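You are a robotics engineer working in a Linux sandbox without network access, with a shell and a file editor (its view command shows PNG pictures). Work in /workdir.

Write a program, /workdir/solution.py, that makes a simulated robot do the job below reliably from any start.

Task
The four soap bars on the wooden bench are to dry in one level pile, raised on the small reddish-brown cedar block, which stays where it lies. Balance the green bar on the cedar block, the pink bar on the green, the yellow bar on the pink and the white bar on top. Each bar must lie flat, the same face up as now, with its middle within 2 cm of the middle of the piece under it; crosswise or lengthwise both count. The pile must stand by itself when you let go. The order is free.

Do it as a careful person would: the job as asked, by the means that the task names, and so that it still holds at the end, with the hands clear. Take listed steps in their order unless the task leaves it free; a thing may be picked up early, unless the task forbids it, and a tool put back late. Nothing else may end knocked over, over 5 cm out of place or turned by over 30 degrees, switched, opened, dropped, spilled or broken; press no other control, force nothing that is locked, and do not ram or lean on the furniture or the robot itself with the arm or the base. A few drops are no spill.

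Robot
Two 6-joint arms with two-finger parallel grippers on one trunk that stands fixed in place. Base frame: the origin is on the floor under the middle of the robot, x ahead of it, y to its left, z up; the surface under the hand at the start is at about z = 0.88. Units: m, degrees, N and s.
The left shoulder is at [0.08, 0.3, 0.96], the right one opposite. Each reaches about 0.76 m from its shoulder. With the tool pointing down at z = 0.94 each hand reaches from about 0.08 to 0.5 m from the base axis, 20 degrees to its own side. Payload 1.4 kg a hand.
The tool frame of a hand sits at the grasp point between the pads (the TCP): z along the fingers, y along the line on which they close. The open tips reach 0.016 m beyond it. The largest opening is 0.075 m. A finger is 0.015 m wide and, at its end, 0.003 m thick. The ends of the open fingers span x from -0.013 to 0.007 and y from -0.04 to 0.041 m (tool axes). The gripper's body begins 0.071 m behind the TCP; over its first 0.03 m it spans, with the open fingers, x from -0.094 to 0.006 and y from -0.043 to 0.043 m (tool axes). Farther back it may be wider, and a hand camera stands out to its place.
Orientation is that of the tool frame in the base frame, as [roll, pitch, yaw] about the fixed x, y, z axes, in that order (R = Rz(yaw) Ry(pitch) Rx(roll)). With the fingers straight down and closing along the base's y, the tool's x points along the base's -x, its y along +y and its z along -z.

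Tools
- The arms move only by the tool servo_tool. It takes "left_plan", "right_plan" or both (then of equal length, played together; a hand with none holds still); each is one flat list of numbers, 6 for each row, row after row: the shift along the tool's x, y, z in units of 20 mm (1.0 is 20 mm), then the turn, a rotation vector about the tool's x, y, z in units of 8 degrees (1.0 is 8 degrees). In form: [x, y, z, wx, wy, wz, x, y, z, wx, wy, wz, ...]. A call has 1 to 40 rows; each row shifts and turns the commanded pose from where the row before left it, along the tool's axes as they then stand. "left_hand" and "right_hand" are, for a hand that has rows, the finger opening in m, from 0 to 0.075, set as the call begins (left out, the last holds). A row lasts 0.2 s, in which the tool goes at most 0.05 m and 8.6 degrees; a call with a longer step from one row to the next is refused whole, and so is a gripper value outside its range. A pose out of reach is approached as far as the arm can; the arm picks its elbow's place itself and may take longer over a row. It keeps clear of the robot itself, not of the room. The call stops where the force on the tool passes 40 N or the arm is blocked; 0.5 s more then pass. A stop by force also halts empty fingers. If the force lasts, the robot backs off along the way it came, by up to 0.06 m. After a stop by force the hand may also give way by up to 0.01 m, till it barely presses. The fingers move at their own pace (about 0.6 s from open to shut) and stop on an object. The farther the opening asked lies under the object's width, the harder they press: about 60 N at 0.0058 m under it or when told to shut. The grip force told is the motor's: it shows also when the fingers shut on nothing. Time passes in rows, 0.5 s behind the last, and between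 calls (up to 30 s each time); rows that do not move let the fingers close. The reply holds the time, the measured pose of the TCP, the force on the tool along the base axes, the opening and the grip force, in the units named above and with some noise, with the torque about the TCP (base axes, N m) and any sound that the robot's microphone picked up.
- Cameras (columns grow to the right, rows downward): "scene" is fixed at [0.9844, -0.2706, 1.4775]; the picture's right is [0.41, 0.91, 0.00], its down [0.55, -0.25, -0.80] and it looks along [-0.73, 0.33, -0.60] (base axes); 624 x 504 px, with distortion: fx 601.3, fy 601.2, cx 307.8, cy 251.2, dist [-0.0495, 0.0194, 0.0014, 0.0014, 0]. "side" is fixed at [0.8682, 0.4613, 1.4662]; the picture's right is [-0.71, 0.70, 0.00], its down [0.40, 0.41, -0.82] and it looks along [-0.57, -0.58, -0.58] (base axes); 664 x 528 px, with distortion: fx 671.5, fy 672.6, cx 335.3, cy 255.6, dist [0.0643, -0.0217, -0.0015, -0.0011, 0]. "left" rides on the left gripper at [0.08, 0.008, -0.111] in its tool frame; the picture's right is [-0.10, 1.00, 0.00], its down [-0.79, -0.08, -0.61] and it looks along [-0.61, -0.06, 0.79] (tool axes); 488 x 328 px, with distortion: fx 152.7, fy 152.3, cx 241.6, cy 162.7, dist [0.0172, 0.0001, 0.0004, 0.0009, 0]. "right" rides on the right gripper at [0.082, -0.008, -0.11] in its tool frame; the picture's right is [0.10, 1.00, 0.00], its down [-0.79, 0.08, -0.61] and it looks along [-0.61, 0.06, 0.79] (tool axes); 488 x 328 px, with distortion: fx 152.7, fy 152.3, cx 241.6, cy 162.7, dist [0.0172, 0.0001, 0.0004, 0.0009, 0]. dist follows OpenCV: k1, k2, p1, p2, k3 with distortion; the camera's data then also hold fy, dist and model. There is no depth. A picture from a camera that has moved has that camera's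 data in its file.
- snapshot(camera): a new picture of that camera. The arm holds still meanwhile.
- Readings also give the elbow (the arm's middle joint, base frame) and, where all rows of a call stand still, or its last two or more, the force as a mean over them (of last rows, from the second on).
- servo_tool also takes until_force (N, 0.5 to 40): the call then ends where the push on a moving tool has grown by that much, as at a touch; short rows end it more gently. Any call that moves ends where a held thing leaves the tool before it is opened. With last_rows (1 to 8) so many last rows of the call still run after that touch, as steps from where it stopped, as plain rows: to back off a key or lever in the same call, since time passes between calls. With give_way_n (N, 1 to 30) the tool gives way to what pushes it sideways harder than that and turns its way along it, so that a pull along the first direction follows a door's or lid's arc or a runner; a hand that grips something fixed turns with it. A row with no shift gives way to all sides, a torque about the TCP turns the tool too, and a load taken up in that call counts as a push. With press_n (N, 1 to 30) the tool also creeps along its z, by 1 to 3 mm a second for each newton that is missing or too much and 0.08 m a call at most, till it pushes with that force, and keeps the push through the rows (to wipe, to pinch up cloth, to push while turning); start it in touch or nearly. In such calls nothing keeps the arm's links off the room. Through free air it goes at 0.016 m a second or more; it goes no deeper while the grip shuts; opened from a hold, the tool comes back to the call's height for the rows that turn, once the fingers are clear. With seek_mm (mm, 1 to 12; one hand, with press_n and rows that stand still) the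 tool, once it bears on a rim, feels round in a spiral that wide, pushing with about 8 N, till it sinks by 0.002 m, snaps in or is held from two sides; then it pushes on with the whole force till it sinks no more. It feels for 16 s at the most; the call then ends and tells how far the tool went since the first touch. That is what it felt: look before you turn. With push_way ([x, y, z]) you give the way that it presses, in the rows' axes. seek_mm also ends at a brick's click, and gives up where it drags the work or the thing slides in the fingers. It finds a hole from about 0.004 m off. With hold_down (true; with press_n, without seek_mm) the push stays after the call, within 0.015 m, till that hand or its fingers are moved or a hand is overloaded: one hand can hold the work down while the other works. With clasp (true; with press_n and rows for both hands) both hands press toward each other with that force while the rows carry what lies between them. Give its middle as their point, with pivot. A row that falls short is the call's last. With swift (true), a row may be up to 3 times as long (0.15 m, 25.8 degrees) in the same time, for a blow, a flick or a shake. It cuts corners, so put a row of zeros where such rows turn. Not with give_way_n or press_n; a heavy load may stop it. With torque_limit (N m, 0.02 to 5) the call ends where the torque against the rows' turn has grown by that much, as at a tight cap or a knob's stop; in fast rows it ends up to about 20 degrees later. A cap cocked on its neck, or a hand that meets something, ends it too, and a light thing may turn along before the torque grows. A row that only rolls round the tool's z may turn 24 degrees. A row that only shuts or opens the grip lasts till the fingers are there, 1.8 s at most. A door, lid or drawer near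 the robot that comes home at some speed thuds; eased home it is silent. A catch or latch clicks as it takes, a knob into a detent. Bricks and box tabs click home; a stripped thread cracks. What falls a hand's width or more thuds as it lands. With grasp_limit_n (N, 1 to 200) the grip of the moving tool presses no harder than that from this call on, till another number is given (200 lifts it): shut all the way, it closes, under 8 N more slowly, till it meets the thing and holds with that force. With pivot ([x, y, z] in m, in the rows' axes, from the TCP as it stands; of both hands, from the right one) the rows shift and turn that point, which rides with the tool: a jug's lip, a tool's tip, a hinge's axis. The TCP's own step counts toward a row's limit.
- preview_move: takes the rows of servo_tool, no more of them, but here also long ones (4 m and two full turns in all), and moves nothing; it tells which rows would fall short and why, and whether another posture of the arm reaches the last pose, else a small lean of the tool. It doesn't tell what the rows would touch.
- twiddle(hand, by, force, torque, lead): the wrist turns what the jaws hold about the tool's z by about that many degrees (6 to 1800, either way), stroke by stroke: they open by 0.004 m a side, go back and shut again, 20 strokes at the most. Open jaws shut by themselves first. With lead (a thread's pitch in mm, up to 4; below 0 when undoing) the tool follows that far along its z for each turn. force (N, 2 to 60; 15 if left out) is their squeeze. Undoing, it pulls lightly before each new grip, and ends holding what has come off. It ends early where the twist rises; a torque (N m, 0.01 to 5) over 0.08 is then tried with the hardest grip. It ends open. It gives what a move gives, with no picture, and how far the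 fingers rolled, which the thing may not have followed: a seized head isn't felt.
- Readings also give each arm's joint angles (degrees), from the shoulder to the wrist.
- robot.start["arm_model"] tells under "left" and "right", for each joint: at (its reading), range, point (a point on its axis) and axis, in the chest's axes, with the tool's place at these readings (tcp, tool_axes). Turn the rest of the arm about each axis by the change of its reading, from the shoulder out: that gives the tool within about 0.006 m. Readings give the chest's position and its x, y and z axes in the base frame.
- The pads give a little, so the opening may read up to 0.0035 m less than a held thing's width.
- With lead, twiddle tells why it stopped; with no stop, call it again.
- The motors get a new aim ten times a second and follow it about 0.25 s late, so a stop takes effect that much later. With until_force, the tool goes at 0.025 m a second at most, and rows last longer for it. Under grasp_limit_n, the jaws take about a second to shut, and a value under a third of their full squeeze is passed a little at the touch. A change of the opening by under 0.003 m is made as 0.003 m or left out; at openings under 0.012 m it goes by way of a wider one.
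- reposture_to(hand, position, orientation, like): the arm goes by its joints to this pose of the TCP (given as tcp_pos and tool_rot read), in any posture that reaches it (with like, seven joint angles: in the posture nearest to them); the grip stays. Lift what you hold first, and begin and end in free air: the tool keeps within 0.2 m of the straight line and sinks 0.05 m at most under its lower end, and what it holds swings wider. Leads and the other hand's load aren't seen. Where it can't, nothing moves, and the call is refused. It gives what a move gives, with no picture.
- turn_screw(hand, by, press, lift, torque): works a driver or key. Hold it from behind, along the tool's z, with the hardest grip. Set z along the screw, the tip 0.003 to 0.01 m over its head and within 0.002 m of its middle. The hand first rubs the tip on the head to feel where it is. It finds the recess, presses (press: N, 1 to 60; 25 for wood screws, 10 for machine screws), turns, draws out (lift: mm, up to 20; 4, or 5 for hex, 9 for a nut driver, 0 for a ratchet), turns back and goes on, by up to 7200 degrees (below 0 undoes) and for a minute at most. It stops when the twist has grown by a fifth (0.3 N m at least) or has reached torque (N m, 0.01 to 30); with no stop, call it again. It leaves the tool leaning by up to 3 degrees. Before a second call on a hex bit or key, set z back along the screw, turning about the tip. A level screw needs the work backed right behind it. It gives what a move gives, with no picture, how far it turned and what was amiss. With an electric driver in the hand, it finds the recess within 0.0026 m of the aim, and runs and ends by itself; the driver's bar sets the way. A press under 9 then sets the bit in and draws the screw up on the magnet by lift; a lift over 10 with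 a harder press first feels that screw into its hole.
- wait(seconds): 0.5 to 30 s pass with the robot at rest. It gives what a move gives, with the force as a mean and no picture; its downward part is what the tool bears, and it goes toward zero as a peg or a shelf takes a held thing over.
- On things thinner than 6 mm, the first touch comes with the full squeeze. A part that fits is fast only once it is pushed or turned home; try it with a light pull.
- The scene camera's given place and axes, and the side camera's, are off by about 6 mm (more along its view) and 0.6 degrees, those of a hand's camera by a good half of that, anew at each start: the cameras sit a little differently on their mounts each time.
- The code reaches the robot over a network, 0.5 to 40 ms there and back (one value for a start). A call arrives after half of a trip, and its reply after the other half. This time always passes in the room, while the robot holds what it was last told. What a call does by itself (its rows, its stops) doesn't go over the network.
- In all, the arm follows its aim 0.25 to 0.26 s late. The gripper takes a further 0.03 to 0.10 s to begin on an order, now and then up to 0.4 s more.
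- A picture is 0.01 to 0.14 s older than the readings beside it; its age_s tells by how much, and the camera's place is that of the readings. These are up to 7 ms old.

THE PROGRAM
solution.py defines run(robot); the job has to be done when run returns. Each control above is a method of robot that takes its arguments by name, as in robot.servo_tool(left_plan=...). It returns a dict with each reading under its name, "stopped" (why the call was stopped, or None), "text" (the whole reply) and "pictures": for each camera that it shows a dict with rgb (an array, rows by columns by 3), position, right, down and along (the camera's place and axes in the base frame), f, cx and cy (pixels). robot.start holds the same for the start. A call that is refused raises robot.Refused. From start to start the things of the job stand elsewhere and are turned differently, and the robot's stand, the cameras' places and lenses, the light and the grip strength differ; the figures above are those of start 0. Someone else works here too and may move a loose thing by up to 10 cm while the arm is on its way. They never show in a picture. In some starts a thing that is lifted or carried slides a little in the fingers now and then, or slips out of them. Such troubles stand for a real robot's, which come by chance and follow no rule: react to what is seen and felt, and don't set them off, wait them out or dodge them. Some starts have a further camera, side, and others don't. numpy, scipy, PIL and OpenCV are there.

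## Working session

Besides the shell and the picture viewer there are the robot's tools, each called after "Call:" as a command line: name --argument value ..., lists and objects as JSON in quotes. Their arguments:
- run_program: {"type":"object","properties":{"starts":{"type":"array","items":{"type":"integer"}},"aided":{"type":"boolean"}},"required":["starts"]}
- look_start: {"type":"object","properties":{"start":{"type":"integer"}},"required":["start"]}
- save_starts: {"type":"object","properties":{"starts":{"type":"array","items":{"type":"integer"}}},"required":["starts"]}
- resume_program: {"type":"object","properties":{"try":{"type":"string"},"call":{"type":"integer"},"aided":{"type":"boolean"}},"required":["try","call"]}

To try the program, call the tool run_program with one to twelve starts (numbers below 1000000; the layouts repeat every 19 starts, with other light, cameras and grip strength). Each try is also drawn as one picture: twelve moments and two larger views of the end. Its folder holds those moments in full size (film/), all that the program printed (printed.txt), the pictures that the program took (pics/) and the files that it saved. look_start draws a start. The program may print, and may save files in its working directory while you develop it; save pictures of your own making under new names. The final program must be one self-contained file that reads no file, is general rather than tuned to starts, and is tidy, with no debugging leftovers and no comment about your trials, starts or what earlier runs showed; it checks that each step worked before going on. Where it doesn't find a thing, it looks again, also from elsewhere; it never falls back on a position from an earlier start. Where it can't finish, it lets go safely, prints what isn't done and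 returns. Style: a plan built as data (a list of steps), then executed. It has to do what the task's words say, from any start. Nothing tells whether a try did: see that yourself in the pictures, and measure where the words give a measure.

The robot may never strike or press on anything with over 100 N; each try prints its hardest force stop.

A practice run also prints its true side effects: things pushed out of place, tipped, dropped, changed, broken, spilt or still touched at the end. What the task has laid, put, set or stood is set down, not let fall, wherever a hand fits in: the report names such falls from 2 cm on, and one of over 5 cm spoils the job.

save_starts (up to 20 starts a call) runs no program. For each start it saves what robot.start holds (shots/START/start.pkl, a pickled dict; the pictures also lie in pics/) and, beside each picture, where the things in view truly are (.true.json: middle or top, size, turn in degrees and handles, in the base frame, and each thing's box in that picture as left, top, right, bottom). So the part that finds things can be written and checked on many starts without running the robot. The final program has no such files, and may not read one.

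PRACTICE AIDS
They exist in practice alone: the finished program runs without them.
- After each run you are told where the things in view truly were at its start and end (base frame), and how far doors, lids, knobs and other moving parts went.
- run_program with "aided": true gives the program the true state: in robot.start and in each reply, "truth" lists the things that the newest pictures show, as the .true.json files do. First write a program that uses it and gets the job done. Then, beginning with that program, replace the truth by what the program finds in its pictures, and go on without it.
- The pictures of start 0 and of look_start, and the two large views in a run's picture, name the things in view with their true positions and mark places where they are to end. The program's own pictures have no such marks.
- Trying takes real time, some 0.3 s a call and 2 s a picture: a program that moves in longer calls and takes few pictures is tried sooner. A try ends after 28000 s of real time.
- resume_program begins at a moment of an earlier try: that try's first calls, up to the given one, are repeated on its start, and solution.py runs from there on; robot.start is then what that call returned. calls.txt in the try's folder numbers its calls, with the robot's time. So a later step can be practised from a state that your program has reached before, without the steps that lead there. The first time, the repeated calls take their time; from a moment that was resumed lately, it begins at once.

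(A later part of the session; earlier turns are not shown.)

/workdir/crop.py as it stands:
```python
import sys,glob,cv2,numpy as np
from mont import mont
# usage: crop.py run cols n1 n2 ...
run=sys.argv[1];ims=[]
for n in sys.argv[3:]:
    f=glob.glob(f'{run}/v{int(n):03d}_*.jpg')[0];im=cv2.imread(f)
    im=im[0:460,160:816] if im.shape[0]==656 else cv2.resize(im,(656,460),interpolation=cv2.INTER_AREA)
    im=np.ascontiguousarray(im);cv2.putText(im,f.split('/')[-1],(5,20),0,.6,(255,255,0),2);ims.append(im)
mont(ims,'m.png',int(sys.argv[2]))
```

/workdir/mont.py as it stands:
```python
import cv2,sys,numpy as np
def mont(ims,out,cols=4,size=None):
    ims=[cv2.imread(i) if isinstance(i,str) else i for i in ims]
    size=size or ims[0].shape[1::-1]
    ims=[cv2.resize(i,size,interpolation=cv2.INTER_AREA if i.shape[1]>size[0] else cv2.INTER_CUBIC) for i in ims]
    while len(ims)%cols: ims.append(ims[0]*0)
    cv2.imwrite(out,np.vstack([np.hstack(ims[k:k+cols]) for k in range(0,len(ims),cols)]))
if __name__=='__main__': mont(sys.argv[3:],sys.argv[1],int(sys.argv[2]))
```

Call:
run_program --starts '[1,2,3,4,5,6]'

```text
start 1: the program ran to its end; ended at 326 s after 259 calls; force stops 0; side effects: none; picture: runs/010_start1/film.png
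truly, at the start (base frame, m): soap bar middle [0.528, -0.224, 0.893], turned -180.0 degrees; cedar block middle [0.584, 0.098, 0.888], turned 3.0 degrees; soap bar middle [0.511, 0.084, 0.893], turned 90.0 degrees; soap bar middle [0.55, -0.069, 0.893], turned -180.0 degrees; soap bar middle [0.391, 0.17, 0.893], turned 90.0 degrees; folded glasses middle [0.657, 0.28, 0.901], turned -80.0 degrees; denim pocket middle [0.664, -0.417, 0.881], its own corners [[0.737, -0.496, 0.881], [0.741, -0.349, 0.881], [0.594, -0.341, 0.883], [0.59, -0.488, 0.881]], 100% lying open; bobbin winder power switch middle [0.639, 0.525, 0.897], turned to -0.0 degrees (shut 0.0, open 50.0); laundry card middle [0.657, -0.075, 0.88], turned -90.0 degrees; leather tab middle [0.717, -0.2, 0.882], turned -85.0 degrees; bobbin winder middle [0.687, 0.471, 0.922], turned -90.0 degrees; thread spool middle [0.699, 0.455, 0.942], turned 90.0 degrees; iron-on patch middle [0.652, -0.57, 0.881], turned -82.0 degrees; battery drawer middle [0.715, -0.245, 0.723], slid to 0.0 (shut 0.0, open 0.52); button drawer middle [0.715, 0.245, 0.723], slid to 0.0 (shut 0.0, open 0.52); battery tester test button middle [0.669, 0.04, 0.903], slid to -0.0 (shut 0.0, open 0.003)
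truly, at the end (base frame, m): soap bar middle [0.591, 0.099, 0.909], turned -176.0 degrees; cedar block middle [0.584, 0.098, 0.888], turned 3.0 degrees; soap bar middle [0.589, 0.098, 0.935], turned -175.0 degrees; soap bar middle [0.587, 0.099, 0.961], turned 4.0 degrees; soap bar middle [0.586, 0.099, 0.987], turned -176.0 degrees
truly, parts that move: bobbin winder power switch turns from 0 (shut) to 50 (open) degrees: -0 at the start, -0 to -0 on the way, -0 at the end; battery drawer slides from 0 (shut) to 520 (open) mm: 0 at the start, 0 to 0 on the way, 0 at the end; button drawer slides from 0 (shut) to 520 (open) mm: 0 at the start, 0 to 0 on the way, 0 at the end; battery tester test button slides from 0 (shut) to 3 (open) mm: -0 at the start, -0 to -0 on the way, -0 at the end; eyelet press lever turns from 0 (shut) to 28 (open) degrees: -0 at the start, -0 to -0 on the way, -0 at the end
Setback: the right arm was stopped: stopped in row 5 (right hand): the held thing left the tool; the commanded pose is now the measured one.
Setback: the left arm was stopped: stopped in row 6 (left hand): the held thing left the tool; the commanded pose is now the measured one.
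The four bars stand on the block.

start 2: the program ran to its end; ended at 183 s after 140 calls; force stops 0; side effects: none; picture: runs/010_start2/film.png
truly, at the start (base frame, m): soap bar middle [0.531, -0.251, 0.893], turned -180.0 degrees; cedar block middle [0.491, -0.081, 0.888], turned -180.0 degrees; soap bar middle [0.558, 0.075, 0.893], turned 90.0 degrees; soap bar middle [0.475, -0.161, 0.893], turned -180.0 degrees; soap bar middle [0.395, 0.024, 0.893], turned 90.0 degrees; folded glasses middle [0.657, 0.23, 0.901], turned -80.0 degrees; bobbin winder power switch middle [0.639, 0.475, 0.897], turned to -0.0 degrees (shut 0.0, open 50.0); rechargeable battery middle [0.687, 0.354, 0.901], turned -90.0 degrees; rechargeable battery middle [0.687, 0.37, 0.901], turned -90.0 degrees; laundry card middle [0.657, -0.125, 0.88], turned -90.0 degrees; denim pocket middle [0.664, -0.467, 0.881], its own corners [[0.737, -0.546, 0.881], [0.741, -0.399, 0.881], [0.594, -0.391, 0.883], [0.59, -0.538, 0.881]], 100% lying open; bobbin winder middle [0.687, 0.421, 0.922], turned -90.0 degrees; thread spool middle [0.699, 0.405, 0.942], turned 90.0 degrees; leather tab middle [0.717, -0.25, 0.882], turned -85.0 degrees; bobbin winder spindle middle [0.692, 0.47, 0.924], turned to -0.0 degrees (shut 0.0, open 360.0); spare bobbin middle [0.657, 0.55, 0.886], turned 90.0 degrees
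truly, at the end (base frame, m): soap bar middle [0.491, -0.081, 0.909], turned -180.0 degrees; cedar block middle [0.491, -0.081, 0.888], turned -180.0 degrees; soap bar middle [0.492, -0.082, 0.935], turned 180.0 degrees; soap bar middle [0.492, -0.082, 0.961], turned -180.0 degrees; soap bar middle [0.493, -0.082, 0.987], turned 0.0 degrees; bobbin winder power switch middle [0.639, 0.475, 0.897], turned to -0.0 degrees (shut 0.0, open 50.0); denim pocket middle [0.664, -0.467, 0.881], its own corners [[0.737, -0.546, 0.881], [0.741, -0.399, 0.881], [0.594, -0.391, 0.883], [0.59, -0.538, 0.881]], 100% lying open; spare bobbin middle [0.657, 0.55, 0.886], turned 90.0 degrees
truly, parts that move: bobbin winder power switch turns from 0 (shut) to 50 (open) degrees: -0 at the start, -0 to -0 on the way, -0 at the end; bobbin winder spindle turns from 0 (shut) to 360 (open) degrees: -0 at the start, -0 to -0 on the way, -0 at the end; battery tester test button slides from 0 (shut) to 3 (open) mm: -0 at the start, -0 to -0 on the way, -0 at the end; eyelet press lever turns from 0 (shut) to 28 (open) degrees: -0 at the start, -0 to -0 on the way, -0 at the end
The four bars stand on the block.

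start 3: the program ran to its end; ended at 217 s after 151 calls; force stops 0; side effects: none; picture: runs/010_start3/film.png
truly, at the start (base frame, m): soap bar middle [0.56, -0.172, 0.893], turned -180.0 degrees; cedar block middle [0.501, 0.052, 0.888], turned 178.0 degrees; soap bar middle [0.557, 0.192, 0.893], turned 90.0 degrees; soap bar middle [0.534, -0.074, 0.893], turned -180.0 degrees; soap bar middle [0.44, 0.198, 0.893], turned 90.0 degrees; folded glasses middle [0.657, 0.28, 0.901], turned -80.0 degrees; denim pocket middle [0.664, -0.417, 0.881], its own corners [[0.737, -0.496, 0.881], [0.741, -0.349, 0.881], [0.594, -0.341, 0.883], [0.59, -0.488, 0.881]], 100% lying open; rechargeable battery middle [0.687, 0.404, 0.901], turned -90.0 degrees; rechargeable battery middle [0.687, 0.42, 0.901], turned -90.0 degrees; bobbin winder power switch middle [0.639, 0.525, 0.897], turned to -0.0 degrees (shut 0.0, open 50.0); laundry card middle [0.657, -0.075, 0.88], turned -90.0 degrees; leather tab middle [0.717, -0.2, 0.882], turned -85.0 degrees; bobbin winder middle [0.687, 0.471, 0.922], turned -90.0 degrees; thread spool middle [0.699, 0.455, 0.942], turned 90.0 degrees; iron-on patch middle [0.652, -0.57, 0.881], turned -82.0 degrees; battery drawer middle [0.715, -0.245, 0.723], slid to 0.0 (shut 0.0, open 0.52)
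truly, at the end (base frame, m): soap bar middle [0.502, 0.051, 0.909], turned 179.0 degrees; cedar block middle [0.501, 0.052, 0.888], turned 178.0 degrees; soap bar middle [0.502, 0.051, 0.935], turned 179.0 degrees; soap bar middle [0.501, 0.052, 0.961], turned 179.0 degrees; soap bar middle [0.501, 0.052, 0.987], turned 179.0 degrees; bobbin winder power switch middle [0.639, 0.525, 0.897], turned to -0.0 degrees (shut 0.0, open 50.0); denim pocket middle [0.664, -0.417, 0.881], its own corners [[0.737, -0.496, 0.881], [0.741, -0.349, 0.881], [0.594, -0.341, 0.883], [0.59, -0.488, 0.881]], 100% lying open
truly, parts that move: bobbin winder power switch turns from 0 (shut) to 50 (open) degrees: -0 at the start, -0 to -0 on the way, -0 at the end; battery drawer slides from 0 (shut) to 520 (open) mm: 0 at the start, 0 to 0 on the way, 0 at the end; battery tester test button slides from 0 (shut) to 3 (open) mm: -0 at the start, -0 to -0 on the way, -0 at the end; button drawer slides from 0 (shut) to 520 (open) mm: 0 at the start, 0 to 0 on the way, 0 at the end; eyelet press lever turns from 0 (shut) to 28 (open) degrees: -0 at the start, -0 to -0 on the way, -0 at the end; bobbin winder spindle turns from 0 (shut) to 360 (open) degrees: -0 at the start, -0 to -0 on the way, -0 at the end
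The four bars stand on the block.

start 4: the program ran to its end; ended at 156 s after 115 calls; force stops 0; side effects: none; picture: runs/010_start4/film.png
truly, at the start (base frame, m): soap bar middle [0.582, -0.171, 0.893], turned -180.0 degrees; cedar block middle [0.557, -0.001, 0.888], turned -61.0 degrees; soap bar middle [0.431, 0.165, 0.893], turned 90.0 degrees; soap bar middle [0.422, -0.169, 0.893], turned -180.0 degrees; soap bar middle [0.366, 0.099, 0.893], turned 90.0 degrees; folded glasses middle [0.657, 0.28, 0.901], turned -80.0 degrees; denim pocket middle [0.664, -0.417, 0.881], its own corners [[0.737, -0.496, 0.881], [0.741, -0.349, 0.881], [0.594, -0.341, 0.883], [0.59, -0.488, 0.881]], 100% lying open; rechargeable battery middle [0.687, 0.404, 0.901], turned -90.0 degrees; rechargeable battery middle [0.687, 0.42, 0.901], turned -90.0 degrees; bobbin winder power switch middle [0.639, 0.525, 0.897], turned to -0.0 degrees (shut 0.0, open 50.0); laundry card middle [0.657, -0.075, 0.88], turned -90.0 degrees; leather tab middle [0.717, -0.2, 0.882], turned -85.0 degrees; bobbin winder middle [0.687, 0.471, 0.922], turned -90.0 degrees; thread spool middle [0.699, 0.455, 0.942], turned 90.0 degrees; iron-on patch middle [0.652, -0.57, 0.881], turned -82.0 degrees; bobbin winder spindle middle [0.692, 0.52, 0.924], turned to -0.0 degrees (shut 0.0, open 360.0)
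truly, at the end (base frame, m): soap bar middle [0.557, 0.0, 0.909], turned -151.0 degrees; cedar block middle [0.557, -0.001, 0.888], turned -61.0 degrees; soap bar middle [0.557, 0.0, 0.935], turned 119.0 degrees; soap bar middle [0.558, 0.0, 0.961], turned -151.0 degrees; soap bar middle [0.559, 0.0, 0.987], turned 28.0 degrees; denim pocket middle [0.664, -0.417, 0.881], its own corners [[0.737, -0.496, 0.881], [0.741, -0.349, 0.881], [0.594, -0.341, 0.883], [0.59, -0.488, 0.881]], 100% lying open; iron-on patch middle [0.652, -0.57, 0.881], turned -82.0 degrees
truly, parts that move: bobbin winder power switch turns from 0 (shut) to 50 (open) degrees: -0 at the start, -0 to -0 on the way, -0 at the end; bobbin winder spindle turns from 0 (shut) to 360 (open) degrees: -0 at the start, -0 to -0 on the way, -0 at the end; battery tester test button slides from 0 (shut) to 3 (open) mm: -0 at the start, -0 to -0 on the way, -0 at the end; eyelet press lever turns from 0 (shut) to 28 (open) degrees: -0 at the start, -0 to -0 on the way, -0 at the end; ultrasonic cleaner start button slides from 0 (shut) to 3 (open) mm: -0 at the start, -0 to -0 on the way, -0 at the end
The four bars stand on the block.

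start 5: the program ran to its end; ended at 152 s after 119 calls; force stops 0; side effects: none; picture: runs/010_start5/film.png
truly, at the start (base frame, m): soap bar middle [0.42, -0.145, 0.893], turned -180.0 degrees; cedar block middle [0.527, -0.023, 0.888], turned -62.0 degrees; soap bar middle [0.481, 0.3, 0.893], turned 90.0 degrees; soap bar middle [0.466, 0.065, 0.893], turned -180.0 degrees; soap bar middle [0.495, 0.193, 0.893], turned 90.0 degrees; folded glasses middle [0.657, 0.33, 0.901], turned -80.0 degrees; denim pocket middle [0.664, -0.367, 0.881], its own corners [[0.737, -0.446, 0.881], [0.741, -0.299, 0.881], [0.594, -0.291, 0.883], [0.59, -0.438, 0.881]], 100% lying open; iron-on patch middle [0.652, -0.52, 0.881], turned -82.0 degrees; rechargeable battery middle [0.687, 0.454, 0.901], turned -90.0 degrees; rechargeable battery middle [0.687, 0.47, 0.901], turned -90.0 degrees; battery tester test button middle [0.669, 0.09, 0.903], slid to -0.0 (shut 0.0, open 0.003); battery tester middle [0.687, 0.11, 0.896], turned -90.0 degrees; bobbin winder power switch middle [0.639, 0.575, 0.897], turned to -0.0 degrees (shut 0.0, open 50.0); leather tab middle [0.717, -0.15, 0.882], turned -85.0 degrees; laundry card middle [0.657, -0.025, 0.88], turned -90.0 degrees; thread spool middle [0.699, 0.505, 0.942], turned 90.0 degrees
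truly, at the end (base frame, m): soap bar middle [0.528, -0.023, 0.909], turned -152.0 degrees; cedar block middle [0.527, -0.023, 0.888], turned -62.0 degrees; soap bar middle [0.528, -0.024, 0.935], turned -62.0 degrees; soap bar middle [0.529, -0.024, 0.961], turned 117.0 degrees; soap bar middle [0.529, -0.024, 0.987], turned 117.0 degrees; iron-on patch middle [0.652, -0.52, 0.881], turned -82.0 degrees; bobbin winder power switch middle [0.639, 0.575, 0.897], turned to -0.0 degrees (shut 0.0, open 50.0); folded glasses middle [0.657, 0.33, 0.901], turned -80.0 degrees; denim pocket middle [0.664, -0.367, 0.881], its own corners [[0.737, -0.446, 0.881], [0.741, -0.299, 0.881], [0.594, -0.291, 0.883], [0.59, -0.438, 0.881]], 100% lying open
truly, parts that move: battery tester test button slides from 0 (shut) to 3 (open) mm: -0 at the start, -0 to -0 on the way, -0 at the end; bobbin winder power switch turns from 0 (shut) to 50 (open) degrees: -0 at the start, -0 to -0 on the way, -0 at the end; bobbin winder spindle turns from 0 (shut) to 360 (open) degrees: -0 at the start, -0 to -0 on the way, -0 at the end
The four bars stand on the block.

start 6: the program ran to its end; ended at 197 s after 157 calls; force stops 0; side effects: none; picture: runs/010_start6/film.png
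truly, at the start (base frame, m): soap bar middle [0.53, -0.237, 0.893], turned -180.0 degrees; cedar block middle [0.506, -0.085, 0.888], turned -174.0 degrees; soap bar middle [0.562, 0.11, 0.893], turned 90.0 degrees; soap bar middle [0.402, -0.096, 0.893], turned -180.0 degrees; soap bar middle [0.467, 0.157, 0.893], turned 90.0 degrees; folded glasses middle [0.657, 0.28, 0.901], turned -80.0 degrees; denim pocket middle [0.664, -0.417, 0.881], its own corners [[0.737, -0.496, 0.881], [0.741, -0.349, 0.881], [0.594, -0.341, 0.883], [0.59, -0.488, 0.881]], 100% lying open; rechargeable battery middle [0.687, 0.404, 0.901], turned -90.0 degrees; rechargeable battery middle [0.687, 0.42, 0.901], turned -90.0 degrees; bobbin winder power switch middle [0.639, 0.525, 0.897], turned to -0.0 degrees (shut 0.0, open 50.0); laundry card middle [0.657, -0.075, 0.88], turned -90.0 degrees; bobbin winder middle [0.687, 0.471, 0.922], turned -90.0 degrees; leather tab middle [0.717, -0.2, 0.882], turned -85.0 degrees; thread spool middle [0.699, 0.455, 0.942], turned 90.0 degrees; iron-on patch middle [0.652, -0.57, 0.881], turned -82.0 degrees; bobbin winder spindle middle [0.692, 0.52, 0.924], turned to -0.0 degrees (shut 0.0, open 360.0)
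truly, at the end (base frame, m): soap bar middle [0.506, -0.085, 0.909], turned -173.0 degrees; cedar block middle [0.506, -0.085, 0.888], turned -174.0 degrees; soap bar middle [0.507, -0.084, 0.935], turned 7.0 degrees; soap bar middle [0.507, -0.084, 0.961], turned -173.0 degrees; soap bar middle [0.508, -0.085, 0.987], turned 6.0 degrees; denim pocket middle [0.664, -0.417, 0.881], its own corners [[0.737, -0.496, 0.881], [0.741, -0.349, 0.881], [0.594, -0.341, 0.883], [0.59, -0.488, 0.881]], 100% lying open; iron-on patch middle [0.652, -0.57, 0.881], turned -82.0 degrees; folded glasses middle [0.657, 0.28, 0.901], turned -80.0 degrees
truly, parts that move: bobbin winder power switch turns from 0 (shut) to 50 (open) degrees: -0 at the start, -0 to -0 on the way, -0 at the end; bobbin winder spindle turns from 0 (shut) to 360 (open) degrees: -0 at the start, -0 to -0 on the way, -0 at the end; battery tester test button slides from 0 (shut) to 3 (open) mm: -0 at the start, -0 to -0 on the way, -0 at the end; eyelet press lever turns from 0 (shut) to 28 (open) degrees: -0 at the start, -0 to -0 on the way, -0 at the end; ultrasonic cleaner start button slides from 0 (shut) to 3 (open) mm: -0 at the start, -0 to -0 on the way, -0 at the end
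Setback: the left arm was stopped: stopped in row 4 (left hand): the held thing left the tool; the commanded pose is now the measured one.
The four bars stand on the block.
```

```bash
cd /workdir; grep -n -B14 -A22 "STOP" runs/010_start1/log.txt | cut -c1-220 | head -100
```

```text
75-  calib l off [ 1.  -0.4  0.3 -0.9 -0.5 -2.2] mount [-3.4 -0.1  1.5] play [1.5 7.  3.5 2.5 2.5 3. ] r off [-0.3 -0.2  0.3 -2.4 -1.2  1.3] mount [-0.3  1.2  3.5] play [1.5 9.2 3.5 2.5 2.5 3. ]
76-#59 TAKE ('green', 'right', Grip(end=0, tilt=25, lean=0, skew=0, along=0, opening=0.075), None)
77-  go r n=19 by [  53.2 -113.8    4.6] err [-0.2  0.9  2.8] qerr [ 11 -51  32 -32  -2  -1] F [5.5 1.8 2.2]
78-  see v033 right t=87 g1.00 y0.81 dtool [-3.1  3.4  0. ]
79-  go r n=1 by [  3.   -4.4 -24. ] err [-0.   0.5 -2.6] qerr [  5  39 -14   9   4  25] F [-5.  -0.8 -1.2]
80-  see v034 right t=89 g1.00 y0.90 dtool [-0.1 -1.   0.7]
81-  go r n=1 by [ -2.8  -0.6 -31.3] err [-0.4 -1.   0. ] qerr [-11 -12  19  -2  -1   3] F [-2.9 -0.6  1.3]
82-  see v035 right t=91 g1.00 y0.92 dtool [-0.1 -0.2  0.2]
83-  jaws 0.0 -> 0.0515 29.9
84-  see v036 right t=94 g0.94 y0.92 dtool [-0.  -0.2 -0. ] held [ 544.  -179.1  892.6] slant 0.3 inhand [-1.2  0.1 12. ]
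85-  go r n=1 by [ 3.1  0.8 42.2] err [-1.4 -0.7 -4.1] qerr [-4 40  6 29  0  5] F [ 3.1  0.9 -1.1]
86-  see v037 right t=96 g0.95 y0.88 dtool [-0.2 -0.2 -0.5] held [ 546.3 -179.   930.8] slant 4.2 inhand [-1.4  0.1 12. ]
87-#69 PUT ('green', 'right', Grip(end=0, tilt=25, lean=0, skew=0, along=0, opening=0.075), None)
88-  go r n=1 by [0.2 0.1 7.4] err [-0.7  0.1 -3.3] qerr [  3  46 -15  28  -2  -1] F [-2.1 -0.5 -4. ]
89:STOP stopped in row 5 (right hand): the held thing left the tool; the commanded pose is now the measured one
90-TEXT ['stopped in row 5 (right hand): the held thing left the tool; the commanded pose is now the measured one']
91-SETBACK the right arm was stopped: stopped in row 5 (right hand): the held thing left the tool; the commanded pose is now the measured one
92-  state c[591.9 103.  887.9]/4 g[ 531.6 -178.2  944.3]/-19 p[519.1  88.5 893.1]/90 y[481.2 -61.4 892.9]/-74 w[398.8 174.6 893. ]/90
93-  calib l off [ 1.  -0.4  0.3 -0.9 -0.5 -2.3] mount [-3.4 -0.1  1.5] play [1.5 7.  3.5 2.5 2.5 3. ] r off [-0.1 -0.5  0.6 -2.  -1.5  1.2] mount [-0.3  1.3  3.4] play [1.5 9.2 3.5 2.5 2.5 3. ]
94-#71 FREE_HANDS
95-  jaws 0.068 -> 0.0679 0.0
96-  go r n=1 by [ 0.  0. 10.] err [ 0.1 -0.   7.8] qerr [  -3 -109   24  -28   -7   -7] F [3.8 1.5 1.3]
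97-  go r n=21 by [-288.4 -271.1   30.5] err [-0.2 -0.8  2.8] qerr [ -2 -92  15 -36  20 -11] F [ 5.  -1.2  3.4]
98-  see v038 scene t=108 c0.74 p1.00 y1.00 w0.91 g0.97 NEW-green[ 552.  -174.3  893. ]
99-  see v039 side t=108 c0.82 p0.98 y0.98 w0.71 g0.98
100-PLAN gR25> pL25> gL45^ pL35^ yL35^ wL40^
101-#76 TAKE ('green', 'right', Grip(end=0, tilt=25, lean=0, skew=0, along=0, opening=0.075), None)
102-  go r n=22 by [313.1 276.9 -47.6] err [ 0.2  1.9 -8.1] qerr [ 18 111 -24   3  -5  -2] F [-4.4 -1.4 -1.2]
103-  see v040 right t=116 g1.00 dtool [ 0.7 -1.  -0. ]
104-  go r n=1 by [ -1.6  -1.3 -13. ] err [-0.1  0.6 -1.6] qerr [  9 -15  64 -60  14  31] F [-0.2 -0.6  1.7]
105-  see v041 right t=118 g1.00 dtool [0.1 0.3 0.2]
106-  go r n=1 by [ -2.5  -1.7 -31.7] err [-1.2 -0.4 -2. ] qerr [  1  -2  46 -20   4 -17] F [-2.3 -1.3 -0.4]
107-  see v042 right t=119 g1.00 dtool [0.1 0.8 0.2]
108-  jaws 0.0 -> 0.0515 30.8
109-  see v043 right t=122 g0.95 dtool [-0.2  0.2  0. ] held [ 552.1 -174.7  892.8] slant 0.2 inhand [-3.5 -0.1 10.5]
110-  go r n=1 by [ 3.2  0.9 42.1] err [-2.4 -1.2 -7.8] qerr [-10  52  60  -1 -17 -20] F [ 1.8  0.5 -2.9]
111-  see v044 right t=124 g0.94 dtool [-0.5  0.1 -0.7] held [ 553.1 -174.8  927.1] slant 3.5 inhand [-3.8 -0.2 10.6]
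--
194-  see v083 side t=201 p0.98 y1.00 g0.98 NEW-green[598.9 102.5 908.7]
195-  state c[592.5 101.5 887.9]/3 p[452.1  57.8 893. ]/90 y[482.1 -63.2 893. ]/-74 w[399.3 172.3 893. ]/90 g[598.9 102.5 908.7]/4
196-  calib l off [-0.   0.4  0.4 -0.6 -0.7 -2.6] mount [-3.4 -0.3  1.7] play [1.5 5.2 3.5 2.5 2.5 3. ] r off [-0.3 -0.3  0.3 -2.  -1.6  1. ] mount [-0.4  1.2  3.4] play [1.5 8.8 3.5 2.5 2.5 3. ]
197-#160 TAKE ('pink', 'left', Grip(end=180, tilt=35, lean=0, skew=0, along=0.0, opening=0.075), 'green')
198-  go l n=17 by [-132.2  -37.3  -31.9] err [ 1.7 -0.4  2.9] qerr [-24 -32 -13 -32 -82 -18] F [ 2.6 -0.5  0. ]
199-  see v084 left t=208 p0.97 y0.73 g0.89 dtool [4.9 3.  4.5]
200-  go l n=1 by [ -7.5  -2.3 -28.4] err [-0.5 -0.5  4. ] qerr [ -1 -74  40 -33  20  10] F [-1.8  1.2  1. ]
201-  see v085 left t=210 p1.00 y0.67 g0.81 dtool [1.1 1.4 0.5]
202-  go l n=1 by [ -3.7   0.3 -37.4] err [-0.  0.  2.] qerr [  7 -44  35 -27  23  23] F [-0.3  1.1  0.6]
203-  see v086 left t=212 p0.87 y0.75 dtool [0.4 0.5 0.3]
204-  go l n=1 by [-0.5 -0.5 -3.3] err [-1.1  0.7 -2.8] qerr [-2 34 -3 32 -9 29] F [-5.1  1.5  0. ]
205-  see v087 left t=213 p0.82 y0.67 dtool [0.1 0.1 0. ]
206-  jaws 0.0 -> 0.0515 30.1
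207-  see v088 left t=216 p0.56 dtool [ 0.  -0.1  0.2] held [451.8  57.6 893.1] slant 0.2 inhand [-2.7  0.3  9.6]
208:STOP stopped in row 6 (left hand): the held thing left the tool; the commanded pose is now the measured one
209-TEXT ['stopped in row 6 (left hand): the held thing left the tool; the commanded pose is now the measured one']
210-SETBACK the left arm was stopped: stopped in row 6 (left hand): the held thing left the tool; the commanded pose is now the measured one
211-#171 FREE_HANDS
212-  jaws 0.068 -> 0.0679 0.0
213-  go l n=1 by [ 0.3 -0.1  9.9] err [-1.1  0.4 -0.6] qerr [-2 -2  7 22 -3 -4] F [ 0.1 -0.1 -1.9]
214-  go l n=24 by [-218.1  382.9   49.8] err [0.6 1.  5.1] qerr [-40 -43 -75  31 -72 -10] F [1.8 2.5 1.1]
215-  see v089 scene t=228 y1.00 w0.91 g0.98 p0.97 NEW-pink[457.7  55.8 893. ]
216-  see v090 side t=228 y1.00 w0.71 g1.00 p1.00
217-PLAN pL35^ yL35^ wL40^
218-#176 TAKE ('pink', 'left', Grip(end=180, tilt=35, lean=0, skew=0, along=0.0, opening=0.075), 'green')
219-  go l n=24 by [ 224.6 -387.7  -50.7] err [ 0.2  0.1 -3.6] qerr [  8  59 -18  12  14 -12] F [-1.   1.4 -1.3]
220-  see v091 left t=234 y0.65 p0.98 dtool [-0.3  0.1 -0.4]
221-  go l n=1 by [ -0.9   0.1 -17. ] err [ 1.3 -0.7  1.4] qerr [  7  -2 -16 -21  22   0] F [-0.6  0.1 -0.2]
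222-  see v092 left t=236 y0.70 g0.80 p1.00 dtool [ 0.  -0.   0.4]
223-  go l n=1 by [ -4.2   1.9 -34.7] err [-1.4  0.6 -2.1] qerr [ 3 22  6 31 13 33] F [-0.8  0.8  0.9]
224-  see v093 left t=238 y0.69 p0.62 dtool [ 0.2 -0.2  0.2]
225-  jaws 0.0 -> 0.0515 30.5
226-  see v094 left t=241 p0.42 dtool [0. 0. 0.] held [456.1  56.  893.2] slant 0.2 inhand [-1.4  0.1 10.1]
227-  go l n=1 by [ 3.3 -1.5 41.9] err [-3.2  2.7 -4.4] qerr [  6  26  27  75 -21  16] F [-0.8  0.4 -2.5]
228-  see v095 left t=243 g0.83 p0.47 dtool [-0.2  0.  -0.4] held [456.6  57.1 930.2] slant 4.7 inhand [-1.1  0.  10.2]
229-#186 PUT ('pink', 'left', Grip(end=180, tilt=35, lean=0, skew=0, along=0.0, opening=0.075), 'green')
230-  go l n=1 by [ 0.2 -0.1  6.1] err [-0.  -0.3 -0.2] qerr [ -8  -5  12 -15 -14   1] F [ 3.7 -0.8 -1.3]
```

```bash
cd /workdir && grep -n -B10 -A16 "STOP" runs/010_start6/log.txt | cut -c1-220; for s in 1 2 3 4 5 6; do grep PLAN runs/010_start$s/log.txt; grep -c side runs/010_start$s/log.txt; done
```

```text
50-  see v020 left t=58 g0.07 p0.91 w0.67 dtool [-1.9 -1.2  3.1]
51-  go l n=1 by [ -1.    3.  -21.4] err [-0.5  0.1  1.6] qerr [ -5   5 -51  53 -16  -1] F [-1.1 -0.5  1.7]
52-  see v021 left t=60 g0.06 p0.49 w0.65 dtool [-1.  -1.3  0.9]
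53-  go l n=1 by [ -1.5   2.1 -35.2] err [-0.4 -0.1 -1.3] qerr [ -3 -41 105 -75  -6   7] F [-3.2 -0.4  1.6]
54-  see v022 left t=63 g0.32 p0.29 w0.38 dtool [0.1 0.3 0.6]
55-  jaws 0.0 -> 0.0516 28.7
56-  see v023 left t=67 p0.24 w0.33 dtool [-0.   0.1  0.2] held [559.9 111.3 892.7] slant 0.6 inhand [-0.9  0.1  9.7]
57-  go l n=1 by [ 3.3 -0.6 41.6] err [-1.4  0.2 -7.1] qerr [  1  49  59 -18   6  -1] F [ 7.9 -1.6  0.1]
58-  see v024 left t=69 p0.03 w0.51 dtool [-0.3  0.2 -2.2] held [561.9 111.2 924.7] slant 3.8 inhand [-0.6  0.2  9.7]
59-#45 PUT ('pink', 'left', Grip(end=180, tilt=45, lean=0, skew=0, along=0.0, opening=0.075), 'green')
60:STOP stopped in row 4 (left hand): the held thing left the tool; the commanded pose is now the measured one
61-TEXT ['stopped in row 4 (left hand): the held thing left the tool; the commanded pose is now the measured one']
62-SETBACK the left arm was stopped: stopped in row 4 (left hand): the held thing left the tool; the commanded pose is now the measured one
63-  state c[504.7 -84.5 888. ]/-173 g[504.6 -84.1 908.9]/7 p[563.6 109.9 954.5]/90 y[400.5 -95.7 893. ]/0 w[465.2 157.4 893. ]/90
64-  calib l off [ 0.2  1.3 -1.6  2.3 -0.7  1.7] mount [0.9 0.9 6.8] play [1.5 8.7 3.5 2.5 2.5 3. ] r off [ 0.8 -0.5  0.8 -0.1  2.4  2.9] mount [2.1 1.2 4.1] play [1.5 7.4 3.5 2.5 2.5 3. ]
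65-#46 FREE_HANDS
66-  jaws 0.068 -> 0.0679 0.1
67-  go l n=1 by [-0.1  0.   9.9] err [ 0.8 -0.   2.5] qerr [   2   35 -117   69    3   -1] F [ 7.9 -0.6  2.4]
68-  go l n=25 by [-327.   331.    28.7] err [0.9 0.4 1.5] qerr [ 18 -63  24 -54  40  23] F [2.6 3.5 4.4]
69-  see v025 scene t=81 g1.00 y1.00 w0.81 p1.00 NEW-pink[561.1 108.3 893. ]
70-  see v026 side t=81 g1.00 y0.98 w0.90 p1.00
71-PLAN pR45> pR25^ yR25^ wR45^
72-#51 TAKE ('pink', 'right', Grip(end=0, tilt=45, lean=0, skew=-15, along=0, opening=0.075), None)
73-  go r n=37 by [322.3 550.7 -46.6] err [ 4.4 -3.3 -3.5] qerr [ -46  118 -168   89   -9  -47] F [-3.8 -2.3  0.2]
74-  see v027 right t=91 w0.99 p1.00 dtool [ 0.8 -1.8 -2.8]
75-  go r n=1 by [ -4.4   5.1 -14.8] err [ 2.6 -2.1 -1.1] qerr [-29  -2  37 -52 -10 -29] F [-2.5 -3.2  0.7]
76-  see v028 right t=92 w0.96 p1.00 dtool [ 0.7 -0.5  0.1]
PLAN gR25> yR25> gR25> pL25> gL45^ pL35^ yL35^ wL40^
PLAN gR25> pL25> gL45^ pL35^ yL35^ wL40^
PLAN pL35^ yL35^ wL40^
PLAN
21
PLAN yR25> gR25^ pL45^ yR25^ wR25^
PLAN
13
PLAN pL25> gR35^ pL25^ yR40^ wL30^
PLAN
13
PLAN gR35^ pL40^ yR35^ wR40^
PLAN
11
PLAN gR25^ pL35^ yL40^ wL40^
PLAN
11
PLAN gR25^ pL45^ yR25^ wR45^
PLAN pR45> pR25^ yR25^ wR45^
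PLAN
14
```

```bash
cd /workdir && python3 crop.py runs/010_start6 3 20 21 22 23 24 25
```

```text
(no output)
```

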